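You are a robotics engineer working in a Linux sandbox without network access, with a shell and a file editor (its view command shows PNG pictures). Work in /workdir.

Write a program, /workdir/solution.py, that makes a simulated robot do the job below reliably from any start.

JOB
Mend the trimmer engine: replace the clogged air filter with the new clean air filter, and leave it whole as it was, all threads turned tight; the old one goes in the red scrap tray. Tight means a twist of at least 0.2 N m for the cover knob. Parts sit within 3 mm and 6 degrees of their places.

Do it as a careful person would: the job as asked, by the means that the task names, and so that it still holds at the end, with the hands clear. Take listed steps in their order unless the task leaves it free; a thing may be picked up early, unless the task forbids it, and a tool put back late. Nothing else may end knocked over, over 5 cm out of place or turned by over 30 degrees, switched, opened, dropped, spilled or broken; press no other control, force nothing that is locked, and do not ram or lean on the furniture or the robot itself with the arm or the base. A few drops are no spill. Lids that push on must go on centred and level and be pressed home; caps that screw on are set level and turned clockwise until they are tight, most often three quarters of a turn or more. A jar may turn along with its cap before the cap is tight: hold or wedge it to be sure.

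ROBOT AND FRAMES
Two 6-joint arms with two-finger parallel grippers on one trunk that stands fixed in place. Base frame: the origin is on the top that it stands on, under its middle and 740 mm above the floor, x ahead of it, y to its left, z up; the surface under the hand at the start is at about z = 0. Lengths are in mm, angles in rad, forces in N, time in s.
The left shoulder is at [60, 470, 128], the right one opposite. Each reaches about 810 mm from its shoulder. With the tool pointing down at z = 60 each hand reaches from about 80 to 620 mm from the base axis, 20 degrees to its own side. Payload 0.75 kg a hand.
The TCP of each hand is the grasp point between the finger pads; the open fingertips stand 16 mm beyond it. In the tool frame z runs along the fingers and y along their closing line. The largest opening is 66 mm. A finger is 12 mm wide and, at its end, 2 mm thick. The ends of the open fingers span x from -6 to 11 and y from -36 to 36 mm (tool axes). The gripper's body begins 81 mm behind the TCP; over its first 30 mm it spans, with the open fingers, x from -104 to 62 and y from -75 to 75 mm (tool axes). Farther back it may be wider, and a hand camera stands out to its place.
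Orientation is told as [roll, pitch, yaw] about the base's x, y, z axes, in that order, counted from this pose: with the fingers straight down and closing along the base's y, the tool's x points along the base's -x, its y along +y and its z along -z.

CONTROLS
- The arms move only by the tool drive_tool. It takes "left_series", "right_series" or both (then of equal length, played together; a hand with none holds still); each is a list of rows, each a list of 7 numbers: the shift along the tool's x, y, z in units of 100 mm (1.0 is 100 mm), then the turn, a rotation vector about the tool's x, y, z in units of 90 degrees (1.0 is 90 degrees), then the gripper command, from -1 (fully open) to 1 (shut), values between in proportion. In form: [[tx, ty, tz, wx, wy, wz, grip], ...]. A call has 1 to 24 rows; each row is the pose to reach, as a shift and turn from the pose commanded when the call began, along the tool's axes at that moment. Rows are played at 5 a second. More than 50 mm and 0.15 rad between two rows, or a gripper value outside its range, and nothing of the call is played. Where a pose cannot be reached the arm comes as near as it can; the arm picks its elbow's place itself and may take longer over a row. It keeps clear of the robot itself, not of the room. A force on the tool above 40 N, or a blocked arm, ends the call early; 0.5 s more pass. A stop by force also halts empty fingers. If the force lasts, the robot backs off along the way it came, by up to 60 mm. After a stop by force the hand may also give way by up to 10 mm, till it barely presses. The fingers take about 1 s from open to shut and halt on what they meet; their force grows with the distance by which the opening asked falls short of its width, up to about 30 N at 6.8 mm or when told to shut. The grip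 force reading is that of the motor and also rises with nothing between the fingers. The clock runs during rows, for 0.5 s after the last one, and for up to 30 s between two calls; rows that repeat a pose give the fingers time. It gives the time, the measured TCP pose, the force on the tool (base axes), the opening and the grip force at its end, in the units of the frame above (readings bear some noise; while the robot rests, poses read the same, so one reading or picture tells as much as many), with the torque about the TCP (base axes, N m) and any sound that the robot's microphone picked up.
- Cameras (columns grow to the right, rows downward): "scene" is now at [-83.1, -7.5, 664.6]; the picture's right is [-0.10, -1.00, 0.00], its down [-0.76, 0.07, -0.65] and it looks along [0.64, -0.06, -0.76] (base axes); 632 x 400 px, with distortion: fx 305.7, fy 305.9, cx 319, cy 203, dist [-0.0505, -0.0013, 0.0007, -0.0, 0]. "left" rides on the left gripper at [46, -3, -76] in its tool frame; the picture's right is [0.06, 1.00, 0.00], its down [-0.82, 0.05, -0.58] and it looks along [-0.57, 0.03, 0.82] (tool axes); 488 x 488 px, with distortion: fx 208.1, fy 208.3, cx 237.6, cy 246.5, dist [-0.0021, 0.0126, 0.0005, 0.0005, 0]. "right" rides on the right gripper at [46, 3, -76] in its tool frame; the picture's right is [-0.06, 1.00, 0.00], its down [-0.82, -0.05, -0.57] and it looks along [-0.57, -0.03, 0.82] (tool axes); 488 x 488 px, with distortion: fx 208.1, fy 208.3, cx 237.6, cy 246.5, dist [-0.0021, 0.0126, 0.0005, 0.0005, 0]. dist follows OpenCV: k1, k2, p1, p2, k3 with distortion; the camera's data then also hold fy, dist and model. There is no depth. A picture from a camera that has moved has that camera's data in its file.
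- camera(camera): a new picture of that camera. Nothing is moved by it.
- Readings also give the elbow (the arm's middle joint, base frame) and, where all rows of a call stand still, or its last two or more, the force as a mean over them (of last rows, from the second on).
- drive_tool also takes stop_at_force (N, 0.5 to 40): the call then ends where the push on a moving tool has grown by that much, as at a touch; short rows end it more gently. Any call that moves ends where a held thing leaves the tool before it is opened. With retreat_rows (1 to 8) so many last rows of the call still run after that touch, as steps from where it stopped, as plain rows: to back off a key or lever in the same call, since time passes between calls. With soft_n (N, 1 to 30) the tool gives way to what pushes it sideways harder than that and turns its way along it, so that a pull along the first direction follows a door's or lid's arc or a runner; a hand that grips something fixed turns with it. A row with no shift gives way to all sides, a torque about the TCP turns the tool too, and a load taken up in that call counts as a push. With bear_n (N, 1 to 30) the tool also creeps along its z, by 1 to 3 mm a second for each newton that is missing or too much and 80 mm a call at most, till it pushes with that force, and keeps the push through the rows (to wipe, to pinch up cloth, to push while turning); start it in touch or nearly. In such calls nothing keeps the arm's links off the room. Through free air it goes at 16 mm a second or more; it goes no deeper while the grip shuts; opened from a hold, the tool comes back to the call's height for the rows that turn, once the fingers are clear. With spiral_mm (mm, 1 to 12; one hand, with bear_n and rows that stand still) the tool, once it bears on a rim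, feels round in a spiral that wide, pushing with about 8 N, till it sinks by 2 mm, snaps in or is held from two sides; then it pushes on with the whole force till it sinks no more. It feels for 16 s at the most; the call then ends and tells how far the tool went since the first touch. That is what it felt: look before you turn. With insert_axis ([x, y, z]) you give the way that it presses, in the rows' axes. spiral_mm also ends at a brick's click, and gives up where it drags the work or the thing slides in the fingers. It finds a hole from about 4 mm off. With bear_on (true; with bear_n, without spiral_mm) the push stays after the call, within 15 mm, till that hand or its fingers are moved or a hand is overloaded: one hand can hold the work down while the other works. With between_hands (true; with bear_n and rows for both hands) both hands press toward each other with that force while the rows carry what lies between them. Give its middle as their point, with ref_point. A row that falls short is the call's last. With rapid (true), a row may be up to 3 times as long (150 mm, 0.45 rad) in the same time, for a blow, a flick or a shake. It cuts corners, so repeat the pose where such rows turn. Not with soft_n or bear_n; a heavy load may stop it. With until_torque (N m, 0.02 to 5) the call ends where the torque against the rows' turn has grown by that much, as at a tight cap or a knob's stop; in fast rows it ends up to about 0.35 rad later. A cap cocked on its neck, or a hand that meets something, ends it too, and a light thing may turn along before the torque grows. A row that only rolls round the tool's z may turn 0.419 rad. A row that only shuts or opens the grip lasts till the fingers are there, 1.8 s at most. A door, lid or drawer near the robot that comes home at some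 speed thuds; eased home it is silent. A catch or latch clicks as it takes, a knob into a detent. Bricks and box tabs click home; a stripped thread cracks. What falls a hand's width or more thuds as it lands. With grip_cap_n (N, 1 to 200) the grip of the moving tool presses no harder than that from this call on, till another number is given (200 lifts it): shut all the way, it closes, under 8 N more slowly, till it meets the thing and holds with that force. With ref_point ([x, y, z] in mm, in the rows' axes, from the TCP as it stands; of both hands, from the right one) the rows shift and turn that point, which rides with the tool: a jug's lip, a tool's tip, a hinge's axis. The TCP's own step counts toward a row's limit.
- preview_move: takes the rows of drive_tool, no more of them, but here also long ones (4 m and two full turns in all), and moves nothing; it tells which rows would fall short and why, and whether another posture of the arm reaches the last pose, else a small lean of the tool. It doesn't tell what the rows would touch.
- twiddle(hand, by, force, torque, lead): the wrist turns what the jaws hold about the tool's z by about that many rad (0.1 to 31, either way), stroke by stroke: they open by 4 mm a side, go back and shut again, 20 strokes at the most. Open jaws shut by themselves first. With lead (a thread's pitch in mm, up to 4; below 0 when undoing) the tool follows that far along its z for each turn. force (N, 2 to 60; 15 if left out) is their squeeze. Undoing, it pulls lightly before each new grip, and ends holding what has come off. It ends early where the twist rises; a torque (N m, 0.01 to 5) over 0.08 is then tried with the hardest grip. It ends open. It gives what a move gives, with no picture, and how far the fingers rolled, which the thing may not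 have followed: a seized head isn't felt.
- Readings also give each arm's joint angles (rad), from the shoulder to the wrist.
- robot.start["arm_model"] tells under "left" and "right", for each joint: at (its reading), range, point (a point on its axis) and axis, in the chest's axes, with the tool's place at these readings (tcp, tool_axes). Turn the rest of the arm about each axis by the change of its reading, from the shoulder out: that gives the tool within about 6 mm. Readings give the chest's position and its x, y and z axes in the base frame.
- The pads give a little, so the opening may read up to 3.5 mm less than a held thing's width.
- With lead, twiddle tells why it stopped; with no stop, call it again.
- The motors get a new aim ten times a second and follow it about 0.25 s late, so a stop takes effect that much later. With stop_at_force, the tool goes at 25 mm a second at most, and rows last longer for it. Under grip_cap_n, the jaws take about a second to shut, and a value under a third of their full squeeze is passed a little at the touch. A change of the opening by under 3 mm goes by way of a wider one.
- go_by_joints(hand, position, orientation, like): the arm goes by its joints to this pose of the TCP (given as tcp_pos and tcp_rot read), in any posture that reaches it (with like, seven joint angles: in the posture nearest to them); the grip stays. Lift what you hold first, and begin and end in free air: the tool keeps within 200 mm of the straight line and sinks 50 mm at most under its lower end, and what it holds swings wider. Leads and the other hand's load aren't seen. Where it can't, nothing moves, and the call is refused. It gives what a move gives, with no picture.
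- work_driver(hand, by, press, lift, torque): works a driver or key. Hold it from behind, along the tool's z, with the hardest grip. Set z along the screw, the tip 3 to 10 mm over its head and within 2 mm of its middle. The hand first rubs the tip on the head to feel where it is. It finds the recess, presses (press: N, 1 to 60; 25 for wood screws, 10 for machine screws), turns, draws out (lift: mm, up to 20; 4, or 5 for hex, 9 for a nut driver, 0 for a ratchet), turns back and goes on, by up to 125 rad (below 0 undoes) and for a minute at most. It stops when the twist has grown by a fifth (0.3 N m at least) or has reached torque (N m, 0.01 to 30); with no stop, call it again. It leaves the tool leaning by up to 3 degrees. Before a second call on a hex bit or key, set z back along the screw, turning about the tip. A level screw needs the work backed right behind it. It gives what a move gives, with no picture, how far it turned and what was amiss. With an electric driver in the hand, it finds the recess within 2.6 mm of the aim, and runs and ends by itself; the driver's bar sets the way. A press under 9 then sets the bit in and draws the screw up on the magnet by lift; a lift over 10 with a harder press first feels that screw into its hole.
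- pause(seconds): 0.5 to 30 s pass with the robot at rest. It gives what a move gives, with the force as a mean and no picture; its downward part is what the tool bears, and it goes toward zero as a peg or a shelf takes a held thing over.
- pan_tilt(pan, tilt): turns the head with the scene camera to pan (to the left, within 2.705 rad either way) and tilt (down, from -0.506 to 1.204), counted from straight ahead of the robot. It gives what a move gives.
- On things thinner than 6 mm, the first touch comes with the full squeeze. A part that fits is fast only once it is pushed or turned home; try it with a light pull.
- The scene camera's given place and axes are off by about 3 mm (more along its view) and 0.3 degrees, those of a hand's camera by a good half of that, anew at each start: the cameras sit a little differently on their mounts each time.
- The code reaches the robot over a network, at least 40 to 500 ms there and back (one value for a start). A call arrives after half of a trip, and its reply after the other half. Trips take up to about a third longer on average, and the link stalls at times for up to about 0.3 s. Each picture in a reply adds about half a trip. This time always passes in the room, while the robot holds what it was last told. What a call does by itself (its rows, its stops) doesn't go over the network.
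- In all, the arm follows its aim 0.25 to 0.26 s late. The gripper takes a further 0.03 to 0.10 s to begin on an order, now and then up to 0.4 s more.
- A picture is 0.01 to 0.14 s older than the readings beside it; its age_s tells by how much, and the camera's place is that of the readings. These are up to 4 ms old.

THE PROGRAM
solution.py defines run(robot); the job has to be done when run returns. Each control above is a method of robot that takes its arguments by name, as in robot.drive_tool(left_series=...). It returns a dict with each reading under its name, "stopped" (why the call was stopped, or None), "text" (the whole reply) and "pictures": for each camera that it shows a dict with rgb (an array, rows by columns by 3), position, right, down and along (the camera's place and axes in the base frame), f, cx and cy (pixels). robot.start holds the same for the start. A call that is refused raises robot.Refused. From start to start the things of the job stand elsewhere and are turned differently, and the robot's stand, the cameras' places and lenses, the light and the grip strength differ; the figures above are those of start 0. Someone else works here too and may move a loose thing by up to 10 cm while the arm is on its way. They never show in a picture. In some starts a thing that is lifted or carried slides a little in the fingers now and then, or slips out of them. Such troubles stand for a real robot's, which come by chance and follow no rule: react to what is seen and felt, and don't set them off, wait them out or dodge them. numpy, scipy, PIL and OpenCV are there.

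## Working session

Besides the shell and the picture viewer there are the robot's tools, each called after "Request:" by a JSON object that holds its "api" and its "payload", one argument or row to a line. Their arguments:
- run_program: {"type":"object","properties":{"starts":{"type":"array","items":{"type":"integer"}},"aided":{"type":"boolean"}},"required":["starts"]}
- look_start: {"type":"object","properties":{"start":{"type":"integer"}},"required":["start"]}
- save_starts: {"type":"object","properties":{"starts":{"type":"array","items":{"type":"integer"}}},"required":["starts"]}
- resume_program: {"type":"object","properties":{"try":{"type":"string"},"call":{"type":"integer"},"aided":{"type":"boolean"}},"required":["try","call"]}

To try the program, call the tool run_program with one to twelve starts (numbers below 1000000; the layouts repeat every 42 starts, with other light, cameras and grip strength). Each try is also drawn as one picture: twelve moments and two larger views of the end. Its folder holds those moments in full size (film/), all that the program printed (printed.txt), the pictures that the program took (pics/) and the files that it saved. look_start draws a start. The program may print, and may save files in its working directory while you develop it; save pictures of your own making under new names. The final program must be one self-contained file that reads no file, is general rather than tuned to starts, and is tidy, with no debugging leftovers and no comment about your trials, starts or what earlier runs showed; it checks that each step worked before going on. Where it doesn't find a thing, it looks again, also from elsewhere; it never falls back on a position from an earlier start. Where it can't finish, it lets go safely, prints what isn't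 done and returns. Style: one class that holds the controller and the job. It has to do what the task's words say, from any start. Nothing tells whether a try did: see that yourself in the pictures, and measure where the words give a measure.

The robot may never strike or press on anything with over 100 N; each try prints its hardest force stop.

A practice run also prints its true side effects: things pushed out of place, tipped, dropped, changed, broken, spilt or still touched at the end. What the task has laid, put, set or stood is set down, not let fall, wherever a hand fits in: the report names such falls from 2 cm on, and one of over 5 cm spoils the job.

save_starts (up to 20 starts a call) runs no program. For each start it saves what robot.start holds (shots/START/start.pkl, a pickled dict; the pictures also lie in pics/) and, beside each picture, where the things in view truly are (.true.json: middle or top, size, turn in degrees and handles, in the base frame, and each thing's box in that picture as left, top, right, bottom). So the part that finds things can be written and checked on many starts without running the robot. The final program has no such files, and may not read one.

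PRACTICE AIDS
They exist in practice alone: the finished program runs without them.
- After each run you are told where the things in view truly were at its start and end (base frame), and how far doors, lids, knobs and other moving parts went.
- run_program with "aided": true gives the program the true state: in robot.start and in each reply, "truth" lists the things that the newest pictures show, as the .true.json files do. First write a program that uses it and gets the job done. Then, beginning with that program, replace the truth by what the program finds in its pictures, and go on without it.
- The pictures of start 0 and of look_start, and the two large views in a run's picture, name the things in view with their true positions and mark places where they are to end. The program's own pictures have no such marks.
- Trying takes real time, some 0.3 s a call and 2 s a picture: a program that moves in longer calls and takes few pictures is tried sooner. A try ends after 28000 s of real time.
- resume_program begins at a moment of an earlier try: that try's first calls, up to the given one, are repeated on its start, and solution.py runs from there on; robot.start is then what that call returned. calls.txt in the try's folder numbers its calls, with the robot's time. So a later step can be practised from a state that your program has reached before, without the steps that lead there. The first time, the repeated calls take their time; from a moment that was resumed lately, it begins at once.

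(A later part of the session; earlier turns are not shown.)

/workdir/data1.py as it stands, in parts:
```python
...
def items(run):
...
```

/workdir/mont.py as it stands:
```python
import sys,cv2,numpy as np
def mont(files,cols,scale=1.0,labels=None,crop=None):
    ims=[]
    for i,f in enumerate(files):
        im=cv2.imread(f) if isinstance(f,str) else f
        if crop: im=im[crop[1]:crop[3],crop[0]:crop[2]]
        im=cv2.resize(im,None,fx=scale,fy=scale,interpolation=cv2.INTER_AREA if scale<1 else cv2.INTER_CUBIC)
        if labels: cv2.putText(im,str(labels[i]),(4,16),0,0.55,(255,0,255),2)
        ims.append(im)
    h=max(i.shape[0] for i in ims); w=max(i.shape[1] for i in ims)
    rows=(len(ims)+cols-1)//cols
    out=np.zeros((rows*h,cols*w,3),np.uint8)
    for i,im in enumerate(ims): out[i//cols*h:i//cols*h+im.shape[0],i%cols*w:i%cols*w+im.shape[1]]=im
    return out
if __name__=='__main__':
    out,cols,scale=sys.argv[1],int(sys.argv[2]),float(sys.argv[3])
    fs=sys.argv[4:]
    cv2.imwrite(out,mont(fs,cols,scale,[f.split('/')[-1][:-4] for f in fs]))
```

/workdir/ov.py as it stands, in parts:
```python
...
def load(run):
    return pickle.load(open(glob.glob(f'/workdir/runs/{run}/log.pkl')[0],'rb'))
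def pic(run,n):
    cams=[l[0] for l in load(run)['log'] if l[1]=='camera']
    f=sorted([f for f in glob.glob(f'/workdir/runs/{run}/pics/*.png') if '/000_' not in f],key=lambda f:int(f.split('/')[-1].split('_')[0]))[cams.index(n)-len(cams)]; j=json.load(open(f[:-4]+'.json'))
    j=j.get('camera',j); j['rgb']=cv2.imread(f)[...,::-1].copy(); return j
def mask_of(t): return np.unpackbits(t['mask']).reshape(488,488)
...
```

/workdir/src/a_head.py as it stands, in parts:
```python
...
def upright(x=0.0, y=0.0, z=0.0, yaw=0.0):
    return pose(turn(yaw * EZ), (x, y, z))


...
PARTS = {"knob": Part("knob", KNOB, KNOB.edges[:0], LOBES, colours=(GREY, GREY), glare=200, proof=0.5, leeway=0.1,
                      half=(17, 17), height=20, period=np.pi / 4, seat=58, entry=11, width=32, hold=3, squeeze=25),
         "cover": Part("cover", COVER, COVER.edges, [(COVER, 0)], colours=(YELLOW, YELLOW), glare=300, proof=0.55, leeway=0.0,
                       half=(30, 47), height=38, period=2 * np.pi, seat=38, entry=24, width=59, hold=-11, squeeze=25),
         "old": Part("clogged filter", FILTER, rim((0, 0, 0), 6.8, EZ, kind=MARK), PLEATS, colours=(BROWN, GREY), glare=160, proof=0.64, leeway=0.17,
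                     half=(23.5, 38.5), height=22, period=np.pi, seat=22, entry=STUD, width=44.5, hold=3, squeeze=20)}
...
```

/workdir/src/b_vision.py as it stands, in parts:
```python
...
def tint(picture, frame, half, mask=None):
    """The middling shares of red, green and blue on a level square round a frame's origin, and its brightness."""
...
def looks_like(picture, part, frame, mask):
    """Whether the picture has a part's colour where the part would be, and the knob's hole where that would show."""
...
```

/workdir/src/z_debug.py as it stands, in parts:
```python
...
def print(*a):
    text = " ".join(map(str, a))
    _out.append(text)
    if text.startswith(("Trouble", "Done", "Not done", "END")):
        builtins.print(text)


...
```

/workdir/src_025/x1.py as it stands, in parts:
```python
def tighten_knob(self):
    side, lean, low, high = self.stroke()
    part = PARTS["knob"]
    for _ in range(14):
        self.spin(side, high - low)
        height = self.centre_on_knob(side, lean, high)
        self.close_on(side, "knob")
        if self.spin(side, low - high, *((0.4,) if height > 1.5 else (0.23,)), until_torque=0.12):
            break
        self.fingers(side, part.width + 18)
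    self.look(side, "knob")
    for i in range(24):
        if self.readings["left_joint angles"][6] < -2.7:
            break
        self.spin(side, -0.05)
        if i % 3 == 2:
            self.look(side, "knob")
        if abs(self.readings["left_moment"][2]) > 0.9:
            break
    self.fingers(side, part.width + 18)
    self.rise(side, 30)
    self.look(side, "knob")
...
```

```bash
cd /workdir && cat src/c_arm.py
```

```text
# Arms

JOINTS = [0, 1, 3, 4, 5, 6]
DOWN = pose(np.diag([-1.0, 1.0, -1.0]))
WRIST, SPAN, REACH, SWIVEL = 200.0, 605.8, 600.0, 2.7
LEANS = (0.0, 0.2, -0.2, 0.35, -0.35, 0.5, -0.5, 0.65, -0.65, 0.8, -0.8, 1.0, -1.0)
Chain = namedtuple("Chain", "zero points axes tool")


def chain_of(model, chest):
    axes = np.array(model["axis"])[JOINTS]
    tool = pose(Rotation.from_matrix(np.transpose(model["tool_axes"])).as_matrix(), np.add(model["tcp"], chest))
    return Chain(np.array(model["at"])[JOINTS], np.array(model["point"])[JOINTS] + chest,
                 axes / np.linalg.norm(axes, axis=1, keepdims=True), tool)


def forward(chain, angles):
    """The tool's pose at these joint angles, and the twist of each joint in the base frame."""
    frame, points, axes = np.eye(4), [], []
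    for point, axis, angle in zip(chain.points, chain.axes, angles - chain.zero):
        points.append(carry(frame, point))
        axes.append(frame[:3, :3] @ axis)
        rotation = turn(angle * axis)
        frame = frame @ pose(rotation, point - rotation @ point)
    return frame @ chain.tool, np.hstack([np.cross(points, axes), axes]).T


def solve(chain, goal, angles):
    """The joint angles near the given ones that bring the tool to a pose."""
    weights = np.repeat([1.0, 200.0], 3)
    for _ in range(12):
        tool, twists = forward(chain, angles)
        error = weights * twist_of(inverse(tool) @ goal)
        if np.abs(error).max() < 0.01:
            break
        slopes = weights[:, None] * (twist_map(inverse(tool)) @ twists)
        angles = angles + np.linalg.solve(slopes.T @ slopes + 25 * np.eye(6), slopes.T @ error).clip(-0.3, 0.3)
    return angles


def friction(chain, tool):
    """The middle and the half width of the band in which each joint's command may lead it before it moves."""
    reach = np.linalg.norm(tool[:2, 3] - chain.points[1, :2])
    return (np.array([0, 6.9 - 0.03 * reach, -2, 0, 0, 0]) / 1000,
            np.array([2.3, 3 + 0.026 * reach, 10, 4.2, 5, 4.2]) / 1000)


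def wrist_of(tools, shoulder):
    return tools[..., :3, 3] - WRIST * tools[..., :3, 2] - shoulder


def forearm_of(wrist):
    """The direction from the elbow to a wrist that is given from the shoulder."""
    level = np.linalg.norm(wrist[:, :2], axis=1, keepdims=True)
    slope = np.arctan2(wrist[:, 2:], level) - np.arccos(np.minimum(np.hypot(level, wrist[:, 2:]) / SPAN, 1))
    return np.c_[np.cos(slope) * wrist[:, :2] / level, np.sin(slope)]


def swivel_of(tools, shoulder):
    """How far the last joint is turned from the middle of its range."""
    hinge = np.cross(forearm_of(wrist_of(tools, shoulder)), tools[:, :3, 2])
    return np.arctan2(np.sum(hinge * tools[:, :3, 0], 1), np.sum(hinge * tools[:, :3, 1], 1))


def overbent(tools, shoulder):
    """Which tool poses bend the wrist down too far, or too little to steer it."""
    wrist = wrist_of(tools, shoulder)
    forearm, across = forearm_of(wrist), np.cross(EZ, wrist)
    down = np.sum(np.cross(forearm, tools[:, :3, 2]) * across, 1) / np.linalg.norm(across, axis=1)
    return (np.sum(forearm * tools[:, :3, 2], 1) < np.cos(2.1)) | (down < 0.28)


def within_reach(tools, shoulder, lift):
    """Which tool poses the arm reaches, also when they are raised by lift."""
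    lifted, out = upright(z=lift) @ tools, tools[:, :2, 3] - shoulder[:2]
    erect_swivel = wrapped(heading(tools @ DOWN) - np.arctan2(out[:, 1], out[:, 0]))
    return ((np.linalg.norm(wrist_of(lifted, shoulder), axis=1) < REACH) & ~overbent(lifted, shoulder)
            & ~overbent(tools, shoulder) & (np.abs([swivel_of(tools, shoulder), erect_swivel]).max(0) <= SWIVEL))


def raised(tools, height, shoulder):
    """Tool poses lifted by a height, and drawn in toward the shoulder where they are out of reach."""
    tools = upright(z=height) @ tools
    wrist, out = wrist_of(tools, shoulder), tools[..., :2, 3] - shoulder[:2]
    out /= np.linalg.norm(out, axis=-1, keepdims=True)
    ahead = np.sum(wrist[..., :2] * out, -1)
    excess = ahead - np.sqrt(np.maximum(REACH ** 2 - np.sum(wrist ** 2, -1) + ahead ** 2, 0))
    tools[..., :2, 3] -= np.maximum(excess, 0)[..., None] * out
    return tools


def gaps(points, obstacles):
    """For each set of points, its distance from the nearest of the obstacles: (frame, boxes)."""
    nearest = np.full(len(points), np.inf)
    for frame, boxes in obstacles:
        local = carry(inverse(frame), points).astype(np.float32)
        for low, high in boxes.astype(np.float32):
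            outside = np.maximum(np.maximum(low - local, local - high), 0)
            nearest = np.minimum(nearest, np.einsum("ijk,ijk->ij", outside, outside).min(1))
    return np.sqrt(nearest)


def clearance(tools, shoulder, obstacles, body):
    """How far the hand and the forearm keep from the obstacles, and the palm from the table, at each pose."""
    wrist = wrist_of(tools, shoulder)
    forearm = shoulder + wrist[:, None] - np.arange(0, 301, 30)[:, None] * forearm_of(wrist)[:, None]
    hand = body @ tools[:, :3, :3].transpose(0, 2, 1) + tools[:, None, :3, 3]
    over_table = np.where(hand[..., 2].min(1) > -4, hand[:, :len(PALM), 2].min(1), 0)
    return np.min([gaps(hand, obstacles), gaps(forearm, obstacles) - 40, over_table], 0)


def straight(start, goal, step, angle=0.1):
    """Poses along the straight way from start to goal, without start."""
    twist = twist_of(inverse(start) @ goal)
    count = int(max(np.linalg.norm(twist[:3]) / step, np.linalg.norm(twist[3:]) / angle)) + 1
    return [start @ nudge(twist * (i + 1) / count) for i in range(count)]


def route(start, goal, shoulder, cruise, erect, bow):
    """Poses that rise from start to a cruising height, swing round the shoulder and sink to goal.

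    With erect, the tool swings without its lean. The swing bows away from the trunk by an angle.
    """
    corners, tools = [], []
    for tool, floor, lean in ((start, 0, 1), (start, cruise, 1 - erect), (goal, cruise, 1 - erect), (goal, 0, 1)):
        (x, y), level = tool[:2, 3] - shoulder[:2], tool @ DOWN
        tilt = lean * twist_of(upright(yaw=-heading(level)) @ level)[3:5]
        bearing = np.arctan2(y, x)
        corners.append(np.r_[bearing, np.hypot(x, y), max(tool[2, 3], floor),
                             bearing + wrapped(heading(level) - bearing), tilt])
    if bow:
        corners[2:2] = [corner + bow * np.sign(shoulder[1]) * np.array([1, 0, 0, 1, 0, 0]) for corner in corners[1:3]]
    for a, b in zip(corners, corners[1:]):
        length = np.linalg.norm((b - a)[:3] * (max(a[1], b[1]), 1, 1))
        count = int(np.ceil(max(length / 30, np.linalg.norm((b - a)[3:]) / 0.12)))
        for bearing, radius, height, yaw, roll, pitch in np.linspace(a, b, count + 1)[1:]:
            x, y = shoulder[:2] + radius * np.array([np.cos(bearing), np.sin(bearing)])
            tools.append(upright(x, y, height, yaw) @ pose(turn((roll, pitch, 0))) @ DOWN)
    return raised(np.array(tools or [goal]), 0, shoulder)


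def grasp(part, lean=0.0, roll=0.0, shift=0.0, pitch=0.0):
    """The tool's pose in a part's frame when it grips the part, which lies pitched about its x axis.

    The tool leans about the line on which the fingers close, rolls across that line, and is shifted along the part.
    """
    pads = pose(turn(-pitch * EX), (0, shift, part.hold - 12)) @ upright(z=5 * abs(lean) + 0.3 * part.width * abs(roll))
    return pads @ pose(turn(roll * EY) @ turn(lean * EX)) @ upright(z=12, yaw=np.pi / 2) @ DOWN


def holds_on(part, frame, tight):
    """The tool's poses in a part's frame for gripping it from above, across its width or else its height.

    Where it is tight, the hand may lean farther, roll, or grip the part near an end.
    """
    flank = part._replace(half=(part.height / 2, part.half[1]), height=2 * part.half[0], width=part.height, hold=-2)
    faces = [(flank, upright(z=-part.height / 2) @ pose(turn(sign * np.pi / 2 * EY)) @ upright(z=part.half[0]))
             for sign in (1, -1)]
    holds = []
    for yaw, (body, face) in product(np.arange(0, 6.28, min(part.period, np.pi)), [(part, np.eye(4)), *faces]):
        face = upright(yaw=yaw) @ face
        slope, pitch = abs((frame @ face)[2, 0]), pitch_of(frame @ face)
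        if slope > 0.75 or body is flank and abs(pitch) > 1.7:
            continue
        ends = {sign * (part.half[1] - 17) * (1.3 if body is flank else 1) for sign in (1, -1)}
        rolls = (0, 0.2, -0.2, 0.35, -0.35) if tight and slope < 0.3 else [0]
        if abs(pitch) > 0.6:
            styles = product(LEANS, rolls, [end for end in ends if end * np.sin(pitch) > -10], [pitch])
        else:
            styles = product(LEANS[:11 if tight else 7], rolls, {0, *ends} if tight else [0])
        holds += [face @ grasp(body, *style) for style in styles]
    return holds


def girth(part, hold):
    """A part's width between the fingers of a tool that has this pose in its frame."""
    return part.height if abs(hold[2, 1]) > 0.7 else part.width


def stance_of(part, rotation):
    """The pose of a part that is turned by a rotation and stands with its middle over the origin."""
    return pose(rotation, np.abs(rotation[2]) @ (*part.half, part.height / 2) * EZ) @ upright(z=part.height / 2)


def corners_of(part, frame):
    return carry(frame, lattice(*bulk_of(part)[0], 100))


def pitch_of(frame):
    return np.arctan2(frame[2, 1], frame[2, 2])


def middle_of(part, frame):
    return carry(frame, -part.height / 2 * EZ)


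def bulk_of(part):
    return np.array([((-part.half[0], -part.half[1], -part.height), (*part.half, 0))], float)
```

```bash
cd /workdir && grep -n "^def \|^class " src/b_vision.py && sed -n '/^def tint/,$p' src/b_vision.py
```

```text
8:def camera_pose(picture):
13:def project(picture, points):
25:def shadow(picture, frame, boxes, margin=0.0):
36:def finger_mask(picture, mount, opening):
51:def burnt(picture):
56:def outline(edges, eye):
74:def hidden(points, eye, solids):
83:def sight(picture, model, frame, mask=None):
101:def pixel_slopes(picture, frame, points):
108:def steps_across(image, kinds, pixels, normals, reach):
127:def fit_edges(picture, model, prior, spread, mask=None, start=np.zeros(6), widths=(3, 2, 1.3, 0.9, 0.7)):
153:def grain(picture, blur, mask=None):
168:def agreement(picture, field, model, frame, twists):
180:def track(picture, model, prior, spread, mask=None):
193:def match(picture, part, prior, spread, mask):
201:def merit_of(fit, few=40):
206:def strain(prior, frame, spread):
212:def scan(picture, camera, model, centre, extent, yaws, mask, keep, stance):
233:def spot_fits(picture, camera, model, centre, extent, yaws, mask=None, keep=4, stance=np.eye(4)):
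242:def colours(picture, frame, points, mask=None):
251:def tint(picture, frame, half, mask=None):
260:def ring_round(image, radius):
266:def is_holed(picture, frame):
273:def looks_like(picture, part, frame, mask):
284:def rests(model, solids):
300:def likeness(picture, field, edges, frames):
312:def perch_of(part, solids, views):
337:def table_end(picture, camera):
345:def filter_places(picture, camera, mask):
def tint(picture, frame, half, mask=None):
    """The middling shares of red, green and blue on a level square round a frame's origin, and its brightness."""
    values, known = colours(picture, frame, lattice((-half, -half, 0), (half, half, 0), half / 8), mask)
    if not known.any():
        return np.ones(3) / 3, 255
    values = values[known] + 3
    return np.median(values / values.sum(1, keepdims=True), 0), np.median(values)


def ring_round(image, radius):
    """For each pixel, the values at eight places round it."""
    return [np.roll(image, (round(radius * np.cos(angle)), round(radius * np.sin(angle))), (0, 1))
            for angle in np.arange(8) * np.pi / 4]


def is_holed(picture, frame):
    """Whether there is a dark spot near the middle of a face of the knob."""
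    face = colours(picture, frame, lattice((-12, -12, 0), (12, 12, 0), 1))[0]
    light = cv2.GaussianBlur(face.mean(1).reshape(25, 25), (0, 0), 1) + 5
    return (light / np.min(ring_round(light, 6), 0))[6:-6, 6:-6].min() < 0.8


def looks_like(picture, part, frame, mask):
    """Whether the picture has a part's colour where the part would be, and the knob's hole where that would show."""
    shares, brightness = tint(picture, frame @ upright(z=-part.height / 2), part.half[0] / 2, mask)
    facing = frame[:3, 2] @ frame[:3, 3] / np.linalg.norm(frame[:3, 3])
    from_below = int(facing > 0)
    if part.shape is KNOB and abs(facing) > 0.6:
        if is_holed(picture, frame @ upright(z=-part.height * from_below)) != from_below:
            return False
    return np.abs(shares - part.colours[from_below]).max() < 0.115 and brightness < part.glare


def rests(model, solids):
    """Poses in which a shape may have come to rest on top of the engine's boxes."""
    cells = lattice((-200, -200, 0), (300, 200, 0), 5).reshape(81, 101, 3)[..., :2]
    ground = np.max([np.where(((cells > low[:2] - 3) & (cells < high[:2] + 3)).all(2), high[2] + 1, -SEAT)
                     for low, high in solids], 0)
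    body = np.vstack([lattice(low, high, 6) for low, high in model.solids])
    middle, rotations = (body.min(0) + body.max(0)) / 2, Rotation.random(600, random_state=0).as_matrix()
    rows, columns = np.nonzero(cv2.dilate(np.uint8(ground > -40), np.ones((3, 3))))
    heights = []
    for points in (body - middle) @ rotations.transpose(0, 2, 1):
        i, j = np.round(points[:, 1::-1] / 5).astype(int).T
        heights.append((ground[rows[:, None] + i, columns[:, None] + j] - points[:, 2]).max(1))
    turned, place = np.nonzero(heights < np.min(heights, 0) + 18)
    return poses(rotations[turned], np.c_[cells[rows, columns][place], np.array(heights)[turned, place]]) @ upright(*-middle)


def likeness(picture, field, edges, frames):
    """How well a convex shape's edges run with the picture's, at each of many poses."""
    rotations, origins = np.float32(frames[:, :3, :3]), np.float32(frames[:, None, :3, 3])
    points, a, b = np.split(np.float32(edges[:, :9]), 3, 1)
    eyes = -(origins @ rotations)[:, 0]
    shows = (eyes @ a.T > np.sum(points * a, 1)) | (eyes @ b.T > np.sum(points * b, 1)) & (edges[:, 10] < MARK)
    here, beyond = [project(picture, ends @ rotations.transpose(0, 2, 1) + origins)
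                    for ends in (points, points + np.cross(a, b))]
    at, along = np.int32(here + 0.5).clip(0, np.subtract(field.shape[::-1], 1)), (beyond - here) @ (1, 1j)
    return -np.sum((field[at[..., 1], at[..., 0]] * along.conj() / (along + 1e-6)).real * shows, 1) / (shows.sum(1) + 5)


def perch_of(part, solids, views):
    """The likeliest pose of a part that lies on the engine, and its merit.

    A view is a picture, the engine's pose in its camera, and a mask.
    """
    chance = np.random.default_rng(0)
    edges = np.vstack([part.shape.edges[::2], FAR_FILTER.edges]) if part.shape is FILTER else part.shape.edges
    edges, frames = chance.permutation(edges)[:120], rests(part.shape, solids)[None]
    for blur, keep, scatter in ((4, 1000, 1), (3, 400, 0.7), (2, 200, 0.4), (1.5, 100, 0.25), (1.5, 100, 0)):
        fields = [grain(picture, blur, mask) for picture, _, mask in views]
        scores = np.hstack([sum(likeness(picture, field, edges, engine @ batch) for (picture, engine, _), field in zip(views, fields))
                            for batch in np.array_split(frames.reshape(-1, 4, 4), 100)]).reshape(frames.shape[:2])
        best = np.argsort(-scores.max(0))[:keep]
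        twists = scatter * chance.normal(size=(30 * keep, 6)) * (3, 3, 3, 0.12, 0.12, 0.12)
        frames = frames[scores.argmax(0)[best], best] @ poses(turn(twists[:, 3:]), twists[:, :3]).reshape(30, keep, 4, 4)
    found = []
    for frame in frames[0]:
        if len(found) < 8 and all(np.abs(frame - other).max() > 8 for _, other in found):
            fits = [match(picture, part, engine @ frame, variances(2, 2, 2, 0.05, 0.05, 0.05), mask) for picture, engine, mask in views]
            found.append((np.mean([merit_of(fit, 25) * looks_like(picture, part, fit.frame, mask)
                                   for fit, (picture, _, mask) in zip(fits, views)]), frame))
    print("   perches", *["%.2f@%s" % (merit, frame[:3, 3].round()) for merit, frame in found])  # DBG
    return max(found, key=lambda item: item[0])


def table_end(picture, camera):
    """How far ahead the table meets the wall: the first clear step in brightness that runs all along it."""
    points = np.stack(np.meshgrid(np.arange(520, 900, 3.0), np.arange(-150, 450, 15), [0], indexing="ij"), -1)[:, :, 0]
    light = np.log(colours(picture, inverse(camera), points)[0].mean(2) + 10)
    steps = np.median(np.abs(light[4:] - light[:-4]), 1)
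    return points[3 + np.argmax(steps > 0.6 * steps.max()), 0, 0]


def filter_places(picture, camera, mask):
    """Places that look like the clean filter from afar, a dark dot on a pale block: (score, pose), best first."""
    xs, ys = np.arange(60, 620, 1.5), np.arange(-520, 520, 1.5)
    points = np.stack(np.meshgrid(xs, ys, [24.0], indexing="ij"), -1)[:, :, 0]
    view, known = colours(picture, inverse(camera), points, mask)
    light, colour = cv2.GaussianBlur(np.log(view.mean(2) + 10), (0, 0), 2.3), cv2.GaussianBlur(view, (0, 0), 6)
    pale = known & (np.ptp(colour, axis=2) < 0.33 * (colour.max(2) + 10))
    dot = np.where(pale, np.sort(ring_round(light, 10), 0)[1] - light, 0)
    peaks = np.argwhere((dot == cv2.dilate(dot, np.ones((13, 13)))) & (dot > 0.08))
    field, shifts, places = grain(picture, 1.3, mask), lattice((-3, -3, 0), (3, 3, 0), 3), []
    for i, j in peaks[np.argsort(-dot[tuple(peaks.T)])][:80]:
        frames = [inverse(camera) @ upright(xs[i], ys[j], 24, yaw) for yaw in np.arange(16) * np.pi / 16]
        scores = [agreement(picture, field, FAR_FILTER, frame, np.c_[shifts, 0 * shifts]).max() for frame in frames]
        fit = fit_edges(picture, FAR_FILTER, frames[np.argmax(scores)], variances(3, 3, 2, 0.01, 0.01, 0.1), mask,
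                        widths=(1.5, 1, 0.7))
        places.append((max(scores) + fit.support / 2, camera @ fit.frame))
    return sorted(places, key=lambda place: -place[0])
```

```bash
cd /workdir && cat src/x3.py && cat build.sh && cat ov.py && cat dd.py
```

```text
# Practice only: lets parts go at random moments of a carry.
TAGS = dict(knob="cover knob", cover="filter cover", old="clogged air filter", new="clean air filter")
CHANCE, AIMED = 0.75, 0.5


def _lift(self, side, name):
    self.__dict__.setdefault("dice", np.random.default_rng(int(abs(self.robot.start["left_tcp_pos"][0] * 1000 + self.state[18] * 77))))
    done = self.__dict__.setdefault("dropped", set())
    phase = name, self.owner[name] == "engine" or name == "old", self.seated("new")
    self.fuse = None
    if phase not in done and self.dice.random() < (0.15 if name == "knob" else CHANCE):
        self.fuse = int(self.dice.integers(8, 30) if self.owner[name] == "engine" else self.dice.integers(10, 44))
        self.aim = self.dice.uniform(8, 70) if self.dice.random() < AIMED and name != "knob" else None
        self.fuse += 1000 * bool(self.aim)
    done.add(phase)
    return _old_lift(self, side, name)


def _play(self, side, twists, loaded=False, **options):
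    name = self.held(side)
    if name and self.opening[side] == 0 and getattr(self, "fuse", None) is not None:
        if self.aim:
            at = [(inverse(self.frame("engine")) @ self.frame(side) @ nudge(t) @ self.within[name])[:3, 3] for t in twists]
            self.fuse = next((k for k, p in enumerate(at) if -40 < p[0] < 140 and -60 < p[1] < 80 and self.aim < np.hypot(*p[:2]) < self.aim + 35), 1000)
        if self.fuse >= len(twists):
            self.fuse -= len(twists)
        else:
            k, self.fuse = self.fuse, None
            grips = [1.0] * k + 3 * [max(-1, 1 - 2 * (self.width(side, name) + 8) / OPEN)]
            rows = [[float(v) for v in (*t[:3] / 100, *t[3:] / (np.pi / 2), g)] for t, g in zip(list(twists) + 3 * [twists[-1]], grips)]
            self.call("drive_tool", **{side + "_series": rows[:24]})
            self.slack[side] = np.zeros(6)
            self.lose(name)
            self.fallen = name
            raise RuntimeError(f"the {name} was let go at {carry(inverse(self.frame('engine')), self.last[name][:3, 3]).round()}")
    return Mechanic.play(self, side, twists, loaded, **options)


def _search(self, name):
    n0, t0, found = self.n, self.readings["time"], False
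    try:
        _old_search(self, name)
        found = True
    except RuntimeError:
        self.quit = True
        raise
    finally:
        truth = self.truths.get(TAGS[name])
        if truth and truth[0] > n0 and name in self.last:
            truth = truth[1]
            engine = inverse(self.frame("engine"))
            est = found and (self.owner[name], np.linalg.norm(middle_of(PARTS[name], self.frame(name)) - truth["centre"]).round(), np.degrees(np.arccos(self.frame(name)[2, 2].clip(-1, 1))).round())
            print("Done search", name, f"n{n0}-{self.n}", f"{self.readings['time'] - t0:.0f}s", "true", carry(engine, truth["centre"]).round(), truth["tilt"], "est", *(est or ["NONE"]))


def _steps(self):
    steps = Mechanic.steps(self)
    return [] if getattr(self, "quit", 0) or (steps and steps[0][0] == "tighten the knob") else steps


_old_lift, _old_search = Debug.lift_off, Debug.search
Debug.lift_off, Debug.play, Debug.search, Debug.steps = _lift, _play, _search, _steps
#!/bin/bash
# build.sh [final | extra files...]
cd /workdir
if [ "$1" = final ]; then cat src/a_head.py src/b_vision.py src/c_arm.py src/d_job.py | grep -v '# DBG$' > solution.py
else cat src/a_head.py src/b_vision.py src/c_arm.py src/d_job.py src/z_debug.py "$@" > solution.py; fi
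python3 -m py_compile solution.py && wc -l solution.py
# ov.py RUN n[:crop] ... : overlays of traces
import sys,pickle,json,glob
exec(''.join(open(f'/workdir/src/{n}.py').read() for n in('a_head','b_vision','c_arm')))
from mont import mont
np.set_printoptions(precision=2,suppress=True,linewidth=200)
import functools
@functools.lru_cache(8)
def load(run):
    return pickle.load(open(glob.glob(f'/workdir/runs/{run}/log.pkl')[0],'rb'))
def pic(run,n):
    cams=[l[0] for l in load(run)['log'] if l[1]=='camera']
    f=sorted([f for f in glob.glob(f'/workdir/runs/{run}/pics/*.png') if '/000_' not in f],key=lambda f:int(f.split('/')[-1].split('_')[0]))[cams.index(n)-len(cams)]; j=json.load(open(f[:-4]+'.json'))
    j=j.get('camera',j); j['rgb']=cv2.imread(f)[...,::-1].copy(); return j
def mask_of(t): return np.unpackbits(t['mask']).reshape(488,488)
def model_of(t): return Shape(*t['model']) if t['model'] else TRAY if t['name']=='tray' else PARTS[t['name']].shape
def draw(c,model,T,s,mask,im):
    k,X,uv,n=sight(c,model,T,mask)
    if len(k)==0: return im
    off,g=steps_across(c['rgb'].astype(np.float32),k,uv,n,3); good=((np.abs(off)<1)&(g>6)).any(1)
    for p,o in zip(uv,good): cv2.circle(im,tuple(((p+.5)*s*8-4).astype(int)),int(8*1.3),(0,200,0) if o else (255,0,255),-1,cv2.LINE_AA,3)
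    return im
def overlay(run,L,n,s=1.0,crop=None):
    c=pic(run,n); im=cv2.resize(c['rgb'][...,::-1],None,fx=s,fy=s,interpolation=cv2.INTER_CUBIC)
    for t in L['traces']:
        if t['n']==n: draw(c,model_of(t),t['fit'][0],s,mask_of(t),im)
    if crop: im=im[int(crop[1]*s):int(crop[3]*s),int(crop[0]*s):int(crop[2]*s)]
    return im
if __name__=='__main__':
    run,s,cols=sys.argv[1],float(sys.argv[2]),int(sys.argv[3]); L=load(run); a=sys.argv[4:]; crop=None
    if ',' in a[0]: crop=list(map(int,a.pop(0).split(',')))
    cv2.imwrite('/workdir/v/a.png',mont([overlay(run,L,int(n),s,crop) for n in a],cols,1,a))
# drops of the experiment runs
from ov import *
def drops(pattern='025_*'):
    out=[]
    for d in sorted(glob.glob(f'/workdir/runs/{pattern}')):
        run=d.split('/')[-1]
        try: L=load(run)
        except Exception: continue
        out+=[(run,t) for t in L['traces'] if t.get('owner')=='drop' and t['truth']]
    return out
def crop(run,t,k,half=70,s=2.2):
    v=t['views'][k]; c=pic(run,v['n']); u=project(c,carry(inverse(v['camera']),t['truth']['centre']))
    if k==len(t['views'])-1: half=half*0.7; s=s/0.7
    im=cv2.getRectSubPix(c['rgb'][...,::-1].copy(),(int(2*half),int(2*half)),tuple(map(float,u)))
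    im=(255*(im/255.)**.75).astype(np.uint8)
    return cv2.resize(im,(300,300),interpolation=cv2.INTER_CUBIC)
if __name__=='__main__':
    D=drops(sys.argv[1]); ims=[];lab=[]
    for i in map(int,sys.argv[2:]):
        run,t=D[i]
        for k in range(5): ims.append(crop(run,t,k,70 if t['name']!='knob' else 35)); lab.append(f"{i} {run[9:]} {t['name']} {t['truth']['tilt']}")
    if ims: cv2.imwrite('v/a.png',mont(ims,5,1,lab))
    else:
        for i,(run,t) in enumerate(D): print(i,run[9:],t['name'],t['truth']['tilt'],t['truth']['foot_top_z'],end=' | ')
```

```bash
cd /workdir && sed -n '/^Part = /,/^[A-Z_]* = [^{]*$/p' src/a_head.py | head -40; grep -n "colours\|glare" src/a_head.py; cat > a15.py <<'E'
from ov import *
for run in sys.argv[1:]:
    L=load(run)
    for t in L['traces']:
        if t.get('name')=='cover' and 'fit' in t and t.get('owner')=='table':
            fr=t['fit'][0]
            facing=fr[:3,2]@fr[:3,3]/np.linalg.norm(fr[:3,3])
            if facing>0:
                c=pic(run,t['n']); part=PARTS['cover']
                sh,br=tint(c,fr@upright(z=-part.height/2),part.half[0]/2,mask_of(t))
                print(run,t['n'],round(t['fit'][1],2),sh.round(2),br,looks_like(c,part,fr,mask_of(t)))
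E
python3 a15.py 029_start142 029_start144 | head -40
```

```text
272:    colours: tuple  # Its shares of red, green and blue, from above and from below.
273:    glare: float  # The brightest that it may look.
290:PARTS = {"knob": Part("knob", KNOB, KNOB.edges[:0], LOBES, colours=(GREY, GREY), glare=200, proof=0.5, leeway=0.1,
292:         "cover": Part("cover", COVER, COVER.edges, [(COVER, 0)], colours=(YELLOW, YELLOW), glare=300, proof=0.55, leeway=0.0,
294:         "old": Part("clogged filter", FILTER, rim((0, 0, 0), 6.8, EZ, kind=MARK), PLEATS, colours=(BROWN, GREY), glare=160, proof=0.64, leeway=0.17,
296:PARTS["new"] = PARTS["old"]._replace(label="clean filter", colours=(CREAM, GREY), glare=300)
029_start142 105 0.81 [0.39 0.36 0.26] 141.0 True
029_start142 107 0.8 [0.46 0.39 0.15] 87.0 True
029_start142 109 0.77 [0.46 0.39 0.15] 100.0 True
029_start142 112 0.75 [0.46 0.39 0.15] 98.0 True
029_start142 114 0.74 [0.46 0.39 0.15] 102.0 True
029_start142 116 0.73 [0.46 0.39 0.15] 91.0 True
029_start142 118 0.76 [0.46 0.39 0.15] 104.0 True
029_start142 230 0.84 [0.47 0.39 0.14] 85.0 True
029_start142 232 0.85 [0.35 0.34 0.31] 158.0 False
029_start142 238 0.82 [0.47 0.39 0.14] 87.0 True
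029_start142 240 0.85 [0.35 0.34 0.3 ] 160.0 False
029_start142 246 0.84 [0.47 0.39 0.14] 82.0 True
029_start142 248 0.85 [0.35 0.34 0.31] 161.0 False
029_start142 254 0.83 [0.47 0.39 0.14] 93.0 True
029_start142 256 0.84 [0.35 0.34 0.3 ] 157.0 False
029_start142 262 0.82 [0.47 0.39 0.14] 84.0 True
029_start142 264 0.84 [0.35 0.34 0.3 ] 164.0 False
029_start142 270 0.84 [0.47 0.39 0.14] 86.0 True
029_start142 272 0.83 [0.35 0.34 0.3 ] 155.0 False
029_start142 278 0.83 [0.47 0.39 0.14] 82.0 True
029_start142 280 0.83 [0.35 0.34 0.3 ] 172.0 False
029_start142 286 0.83 [0.47 0.39 0.13] 77.0 True
029_start144 252 0.82 [0.4  0.37 0.23] 239.0 True
029_start144 255 0.87 [0.37 0.37 0.26] 253.0 True
029_start144 257 0.86 [0.35 0.35 0.29] 257.0 False
029_start144 264 0.77 [0.39 0.38 0.23] 250.0 True
029_start144 267 0.84 [0.37 0.37 0.26] 257.0 True
029_start144 269 0.86 [0.35 0.35 0.29] 258.0 False
029_start144 276 0.78 [0.38 0.38 0.24] 257.0 True
029_start144 279 0.83 [0.37 0.36 0.27] 257.0 True
029_start144 281 0.88 [0.35 0.35 0.31] 257.0 False
029_start144 288 0.77 [0.38 0.38 0.23] 256.0 True
029_start144 291 0.85 [0.37 0.36 0.27] 257.0 True
029_start144 293 0.87 [0.35 0.35 0.29] 257.0 False
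029_start144 300 0.78 [0.39 0.38 0.23] 256.0 True
029_start144 303 0.85 [0.36 0.36 0.27] 257.0 True
029_start144 305 0.87 [0.35 0.35 0.3 ] 258.0 False
029_start144 312 0.8 [0.4  0.38 0.22] 244.0 True
029_start144 315 0.85 [0.36 0.36 0.28] 257.0 True
029_start144 317 0.87 [0.35 0.35 0.29] 257.0 False
```

```bash
cd /workdir && tail -25 runs/029_start153/debug.txt | cut -c1-220; cat > a16.py <<'E'
from ov import *
L=load(sys.argv[1])
for l in L['log'][-int(sys.argv[2]):]:
    r=l[3] if len(l)>3 else {}
    print(l[0],l[1],{k:(len(v) if isinstance(v,list) else v) for k,v in l[2].items()}, str(r.get('text',''))[:260].replace('\n',' | '), r.get('left_joint angles'), r.get('right_joint angles'))
E
python3 a16.py 029_start153 12
```

```text
Trouble when trying to find the clean filter: the left arm was stopped on its way
STEP draw the hands back at n=322 t=646 cpu=163 wall=1050
[draw_back ] n=322 t=646
    d324 t648 l to [217.  90. 394.] err [  8.27 -28.51 -43.44] [ 0.64 -0.72  0.93] F [11.8, -13.9, 6.9] w 65.9 n 8 STOP
STEP bring the arms to rest at n=324 t=648 cpu=163 wall=1052
    d325 t649 l to [260. 423. 310.] err [ -34.43 -360.41   37.23] [  7.    52.61 -12.3 ] F [9.7, -10.3, 3.9] w 65.9 n 26 STOP
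Trouble when trying to bring the arms to rest: the left arm was stopped on its way
STEP draw the hands back at n=325 t=649 cpu=163 wall=1053
[draw_back ] n=325 t=649
    d327 t651 l to [209. 103. 408.] err [  8.32 -30.57 -42.33] [ 1.11 -1.09  1.4 ] F [11.9, -13.3, 7.6] w 65.9 n 8 STOP
STEP bring the arms to rest at n=327 t=651 cpu=163 wall=1055
    d328 t652 l to [260. 423. 310.] err [ -41.89 -350.08   51.91] [  7.98  48.36 -12.11] F [2.0, -2.6, -2.1] w 65.9 n 24 STOP
Trouble when trying to bring the arms to rest: the left arm was stopped on its way
STEP draw the hands back at n=328 t=652 cpu=163 wall=1056
[draw_back ] n=328 t=652
    d330 t654 l to [201. 117. 422.] err [ 11.13 -34.04 -43.02] [ 1.28 -1.14  1.6 ] F [8.2, -11.0, 5.8] w 65.9 n 8 STOP
STEP bring the arms to rest at n=330 t=654 cpu=163 wall=1058
    d331 t654 l to [260. 423. 310.] err [ -48.93 -339.15   66.88] [  9.17  43.76 -12.09] F [11.4, -13.6, 9.5] w 65.9 n 23 STOP
Trouble when trying to bring the arms to rest: the left arm was stopped on its way
STEP draw the hands back at n=331 t=654 cpu=163 wall=1059
[draw_back ] n=331 t=654
    d333 t656 l to [192. 133. 437.] err [  9.8  -37.87 -44.14] [ 1.08 -0.69  1.38] F [10.7, -12.7, 11.1] w 65.9 n 8 STOP
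Done: the clean filter is in and the knob is tight.
END t 656.3 calls 333 cpu 163
offsets [ -5.  -6.   3.   9. -13.  45.] [-0.25  0.31 -0.97] [-21. -12.   9.  75. -45.  20.] [-1.41 -1.79  1.24]
322 drive_tool {'left_series': 16} time: 646.2 | left_tcp_pos: [231.6, 52.1, 331.3] | left_tcp_rot: [-0.039, 0.977, 0.166] | left_wrist_force: [6.4, -7.4, 0.5] | left_moment: [-0.15, 0.06, 0.14] | left_width: 65.9 | left_gripper_force: 0.0 | left_joint angles: [0.853, 0.656, 0.0, 0.527, 1.107, 2.192, 1.623] |  [0.853, 0.656, 0.0, 0.527, 1.107, 2.192, 1.623] [0.239, -0.459, 0.0, 1.745, -0.058, 1.909, 0.206]
323 drive_tool {'left_series': 1} time: 647.2 | left_tcp_pos: [231.4, 52.3, 331.4] | left_tcp_rot: [-0.039, 0.977, 0.166] | left_wrist_force: [5.5, -6.9, 1.3] | left_mean force: [5.91, -6.73, 0.79] | left_moment: [-0.18, 0.04, 0.15] | left_width: 65.9 | left_gripper_force: 0.0 | left_joint angles: [0.855, 0.6 [0.855, 0.656, 0.0, 0.527, 1.105, 2.192, 1.623] [0.239, -0.459, 0.0, 1.745, -0.058, 1.909, 0.206]
324 drive_tool {'left_series': 8} time: 648.1 | left_tcp_pos: [224.3, 61.4, 348.0] | left_tcp_rot: [-0.072, 0.963, 0.139] | left_wrist_force: [11.8, -13.9, 6.9] | left_moment: [-0.11, 0.06, 0.02] | left_width: 65.9 | left_gripper_force: 0.1 | left_joint angles: [0.853, 0.597, 0.0, 0.565, 1.101, 2.192, 1.62] [0.853, 0.597, 0.0, 0.565, 1.101, 2.192, 1.62] [0.239, -0.459, 0.0, 1.745, -0.058, 1.909, 0.206]
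325 drive_tool {'left_series': 20} time: 649.1 | left_tcp_pos: [225.1, 63.0, 344.9] | left_tcp_rot: [-0.057, 0.916, 0.154] | left_wrist_force: [9.7, -10.3, 3.9] | left_moment: [-0.04, 0.06, -0.03] | left_width: 65.9 | left_gripper_force: 0.1 | left_joint angles: [0.86, 0.588, 0.0, 0.565, 1.049, 2.196, 1.604] [0.86, 0.588, 0.0, 0.565, 1.049, 2.196, 1.604] [0.239, -0.459, 0.0, 1.745, -0.058, 1.909, 0.206]
326 drive_tool {'left_series': 1} time: 649.9 | left_tcp_pos: [224.9, 63.2, 345.5] | left_tcp_rot: [-0.061, 0.915, 0.15] | left_wrist_force: [8.0, -7.0, 2.3] | left_mean force: [7.96, -9.06, 3.19] | left_moment: [-0.01, 0.06, -0.03] | left_width: 65.9 | left_gripper_force: 0.1 | left_joint angles: [0.86, 0.58 [0.86, 0.586, 0.0, 0.565, 1.047, 2.196, 1.604] [0.239, -0.459, 0.0, 1.745, -0.058, 1.909, 0.206]
327 drive_tool {'left_series': 8} time: 650.9 | left_tcp_pos: [217.1, 72.6, 363.2] | left_tcp_rot: [-0.108, 0.893, 0.114] | left_wrist_force: [11.9, -13.3, 7.6] | left_moment: [-0.07, 0.1, -0.03] | left_width: 65.9 | left_gripper_force: 0.0 | left_joint angles: [0.86, 0.529, 0.0, 0.59, 1.044, 2.194, 1.599] |  [0.86, 0.529, 0.0, 0.59, 1.044, 2.194, 1.599] [0.239, -0.459, 0.0, 1.745, -0.058, 1.909, 0.206]
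328 drive_tool {'left_series': 20} time: 651.8 | left_tcp_pos: [217.8, 73.3, 359.7] | left_tcp_rot: [-0.086, 0.843, 0.138] | left_wrist_force: [2.0, -2.6, -2.1] | left_moment: [-0.12, 0.03, 0.09] | left_width: 65.9 | left_gripper_force: 0.2 | left_joint angles: [0.871, 0.52, 0.0, 0.59, 0.984, 2.196, 1.588] | l [0.871, 0.52, 0.0, 0.59, 0.984, 2.196, 1.588] [0.239, -0.459, 0.0, 1.745, -0.058, 1.909, 0.206]
329 drive_tool {'left_series': 1} time: 652.6 | left_tcp_pos: [217.8, 73.4, 359.8] | left_tcp_rot: [-0.086, 0.841, 0.14] | left_wrist_force: [2.4, -2.5, -1.8] | left_mean force: [2.38, -3.04, -1.96] | left_moment: [-0.16, 0.06, 0.1] | left_width: 65.9 | left_gripper_force: 0.1 | left_joint angles: [0.871, 0.5 [0.871, 0.52, 0.0, 0.59, 0.983, 2.196, 1.588] [0.239, -0.459, 0.0, 1.745, -0.058, 1.909, 0.206]
330 drive_tool {'left_series': 8} time: 653.6 | left_tcp_pos: [211.7, 82.9, 376.8] | left_tcp_rot: [-0.135, 0.817, 0.103] | left_wrist_force: [8.2, -11.0, 5.8] | left_moment: [-0.14, -0.04, 0.15] | left_width: 65.9 | left_gripper_force: 0.1 | left_joint angles: [0.867, 0.473, 0.0, 0.597, 0.979, 2.196, 1.585 [0.867, 0.473, 0.0, 0.597, 0.979, 2.196, 1.585] [0.239, -0.459, 0.0, 1.745, -0.058, 1.909, 0.206]
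331 drive_tool {'left_series': 20} time: 654.5 | left_tcp_pos: [210.9, 84.2, 374.8] | left_tcp_rot: [-0.115, 0.764, 0.128] | left_wrist_force: [11.4, -13.6, 9.5] | left_moment: [0.08, 0.08, -0.14] | left_width: 65.9 | left_gripper_force: 0.0 | left_joint angles: [0.883, 0.459, 0.0, 0.599, 0.918, 2.196, 1.578 [0.883, 0.459, 0.0, 0.599, 0.918, 2.196, 1.578] [0.239, -0.459, 0.0, 1.745, -0.058, 1.909, 0.206]
332 drive_tool {'left_series': 1} time: 655.3 | left_tcp_pos: [210.9, 84.3, 374.8] | left_tcp_rot: [-0.115, 0.765, 0.129] | left_wrist_force: [10.1, -11.9, 8.4] | left_mean force: [10.91, -12.43, 9.19] | left_moment: [0.08, 0.08, -0.15] | left_width: 65.9 | left_gripper_force: 0.0 | left_joint angles: [0.883, [0.883, 0.457, 0.0, 0.599, 0.918, 2.196, 1.578] [0.239, -0.459, 0.0, 1.745, -0.058, 1.909, 0.206]
333 drive_tool {'left_series': 8} time: 656.3 | left_tcp_pos: [201.8, 95.0, 390.7] | left_tcp_rot: [-0.154, 0.749, 0.099] | left_wrist_force: [10.7, -12.7, 11.1] | left_moment: [0.13, 0.05, -0.21] | left_width: 65.9 | left_gripper_force: 0.0 | left_joint angles: [0.881, 0.398, 0.0, 0.635, 0.916, 2.192, 1.56 [0.881, 0.398, 0.0, 0.635, 0.916, 2.192, 1.569] [0.239, -0.459, 0.0, 1.745, -0.058, 1.909, 0.206]
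```

```bash
cd /workdir && cat mock.py | head -120; cat mock2.py
```

```text
# kinematic mock: perfect arm, perfect sight; tests planning and the flow only
exec(''.join(open(f'src/{n}.py').read() for n in('a_head','b_vision','c_arm','d_job')))
import pickle,sys,time; from kin import truth
np.set_printoptions(precision=1,suppress=True,linewidth=200)
def leaf(c):
    C=camera_pose(c); return C@spot_fits(c,C,LEAFLET,(450,0,0),(150,500),np.radians(np.arange(-125,-54,5)))[0].frame
NEAR={2,9,12,14,18,24,25,26,27,28,29,33,34,36,40,41,1,43,16,17,22}
class Robot:
    class Refused(Exception): pass
    def __init__(s,n):
        s.start=pickle.load(open(f'shots/{n}/start.pkl','rb')); s.r=dict(s.start); s.t=0; s.calls=0; s.worst=(99,None); s.m=None
        s.ch={h:chain_of(s.start['arm_model'][h],s.start['chest position']) for h in SIDES}; s.q={h:np.array(s.start[h+'_joint angles'])[JOINTS] for h in SIDES}; s.c=dict(s.q)
    def drive_tool(s,**k):
        h='left' if 'left_series' in k else 'right'; rows=np.array(k[h+'_series']); assert 1<=len(rows)<=24
        C=forward(s.ch[h],s.c[h])[0]; prev=C; stop=None; m=s.m; tools=[]
        for r in rows:
            G=C@nudge(np.r_[r[:3]*100,r[3:6]*np.pi/2]); t=twist_of(inverse(prev)@G); prev=G
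            assert np.linalg.norm(t[:3])<50 and (np.linalg.norm(t[3:])<.15 or (abs(r[:5]).max()==0 and abs(t[5])<.419)),t
            s.c[h]=solve(s.ch[h],G,s.c[h]); e=twist_of(inverse(G)@forward(s.ch[h],s.c[h])[0]); c=s.c[h]
            if abs(e[:3]).max()>.5 or c[2]<.22 or c[2]>3.05 or c[4]>2.15 or abs(c[5])>2.85 or c[1]>1.2 or abs(c[3])>2.5 or c[4]<.15 or abs(c[3])>1.6: print('   LIMIT',h,(c*10),e[:3],G[:3,3])
            mi,ha=friction(s.ch[h],G); s.q[h]=s.q[h].clip(c-mi-.85*ha,c-mi+.85*ha); s.t+=.2; tools.append(forward(s.ch[h],s.q[h])[0])
            n=m.held(h)
            if n and 'stop_at_force' in k:
                f=tools[-1]@m.within[n]; on=np.hypot(*(f[:2,3]-m.frame('engine')[:2,3]))<10
                if (f[2,3]<SEAT+PARTS[n].seat+7*(n=='knob')) if on else carry(f,lattice(*bulk_of(PARTS[n])[0],100))[:,2].min()<m.floor(f[:3,3]): stop='force'; s.c[h]=s.q[h]; break
        tools=np.array(tools)
        if m.scenery:
            near=np.hypot(*(tools[:,:2,3]-m.frame('engine')[:2,3]).T)<25
            if (~near).any():
                O=[o for o in m.obstacles(*PARTS) if o[1] is not TRAY_BULK]; n=m.held(h); body=hand_points() if not n else np.vstack([hand_points(),carry(m.within[n],lattice(*bulk_of(PARTS[n])[0]))])
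                cl=clearance(tools[~near],m.shoulder[h],O,body); 
                if cl.min()<s.worst[0]: s.worst=(round(float(cl.min())),h,n,tools[~near][cl.argmin(),:3,3].round())
        s.t+=.8; s.calls+=1; T=forward(s.ch[h],s.q[h])[0]; w=33*(1-rows[-1,6])
        if w==0: w=m.width(h,m.held(h) or m.target)
        q=np.zeros(7); q[JOINTS]=s.q[h]
        s.r=dict(s.r,**{h+'_tcp_pos':T[:3,3],h+'_tcp_rot':Rotation.from_matrix((T@DOWN)[:3,:3]).as_euler('xyz'),h+'_joint angles':q,h+'_width':w,'stopped':stop,'text':'','time':s.t}); return s.r
class Mock(Mechanic):
    def __init__(s,n):
        r=Robot(n); r.m=s; super().__init__(r); s.T=truth(n); s.n=n; s.turned=0; s.pics=0; s.notes=[]
    def survey(s):
        s.mapped=True
        for h in SIDES: s.rest(h); s.mount[h]=np.eye(4)
        T=s.T; U=lambda n,z:upright(*T[n]['centre'][:2],z,np.radians(T[n]['yaw']))
        s.suppose('engine',U('cover knob',SEAT)); s.suppose('tray',U('red scrap tray',0) if 'red scrap tray' in T else upright(270,-280))
        s.scenery=[(U('blue spares tray',0),TRAY_BULK),(U('engine leaflet',0)@upright(0,-96.5) if 'engine leaflet' in T else leaf(s.robot.start['pictures']['scene']),LEAFLET_BULK)]
        s.scenery.append((upright(x=650 if s.n in NEAR else 692),WALL_BULK)); s.suppose('new',s.settled('new',U('clean air filter',22))); s.visit('new',s.frame('new'),0)
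    def visit(s,name,f,yaw): h=s.nearest(f[:3,3]); s.travel(h,s.lookout(h,f[:3,3],130)); s.owner[name]='table'; return True
    def let_go(s,side,name,owner):
        super().let_go(side,name,owner)
        if owner=='engine':
            if not s.seated(name): s.notes.append('OFF%s'%s.within[name][:3,3].round(1))
            s.within[name]=upright(z=PARTS[name].seat,yaw=heading(s.within[name]))
    def look(s,side,*names): s.pics+=1; return {'engine',*names,s.held(side)}
    def close_on(s,side,name): s.target=name; super().close_on(side,name)
    def knob_is_loose(s,side): return True
    def grip_knob(s,*a): super().grip_knob(*a); return 6
    def tighten_knob(s): s.tight=True
    def plan(s,name,*a,**k):
        t=time.time(); o=super().plan(name,*a,**k); s.notes.append(f"{name[0]}{o[0][0].upper()}{'' if np.hypot(*o[1][:2,2])<.05 else '%.2f'%np.hypot(*o[1][:2,2])}>{o[2][0,3]:.0f},{o[2][1,3]:.0f}"+(f'({time.time()-t:.0f}s)' if time.time()-t>2 else '')); return o
if __name__=='__main__':
    for n in map(int,sys.argv[1:]):
        m=Mock(n); m.mend(); st=m.best_stroke(); print(n,st[0][0],'%.2f'%st[1][2,0],'%.1f'%(st[3]-st[2]),*m.notes,'t%.0f'%m.robot.t,m.pics,m.robot.worst,flush=True)
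from mock import *
_tip=Mock.tip
def tip(s,name,spot):
    s.notes.append('TIP e%.2f low %.0f lean %.2f'%(spot[2,2],carry(spot,lattice(*bulk_of(PARTS[name])[0],100))[:,2].min(),np.arccos(-(spot@inverse(s.within[name]))[2,2]))); _tip(s,name,spot); s.suppose(name,s.settled(name,spot) if spot[2,2]<0 else upright(*spot[:2,3],PARTS[name].height))
Mock.tip=tip
TILTS=[np.pi*EX,np.pi/2*EX,np.pi/2*EY,-np.pi/2*EX][:1 if sys.argv[3:] else 4]
rng=np.random.default_rng(int(sys.argv[1])); res=Counter()
for trial in range(int(sys.argv[2])):
    n=int(rng.integers(42)); name=(sys.argv[3:] or ['knob','cover','new'])[trial%3]; m=Mock(n); m.survey(); part=PARTS[name]
    for k in('knob','cover','old'): m.suppose(k,upright(-300,0,20))
    while True:
        p=np.r_[rng.uniform(120,540),rng.uniform(-300,340),5]
        if gaps(p[None,None],m.obstacles(name))[0]>part.half[1]+5: break
    m.suppose(name,upright(*p[:2],0,rng.uniform(-3,3))@stance_of(part,turn(TILTS[trial//3%len(TILTS)]))); t=time.time(); out='loop'
    try:
        for k in range(4):
            m.turn_over(name); m.owner[name]='table'; m.notes.append('e%.1f'%m.frame(name)[2,2])
            if not m.upset(name): out='ok'; break
    except RuntimeError as e: out=str(e)
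    res[name,out]+=1; print(n,name,trial//3%4,p[:2].round(),'gap %.0f'%gaps(p[None,None],[m.obstacles(name)[-6]])[0],out,*m.notes,m.robot.worst[0],'%.0fs'%(time.time()-t),flush=True)
print(res)
```

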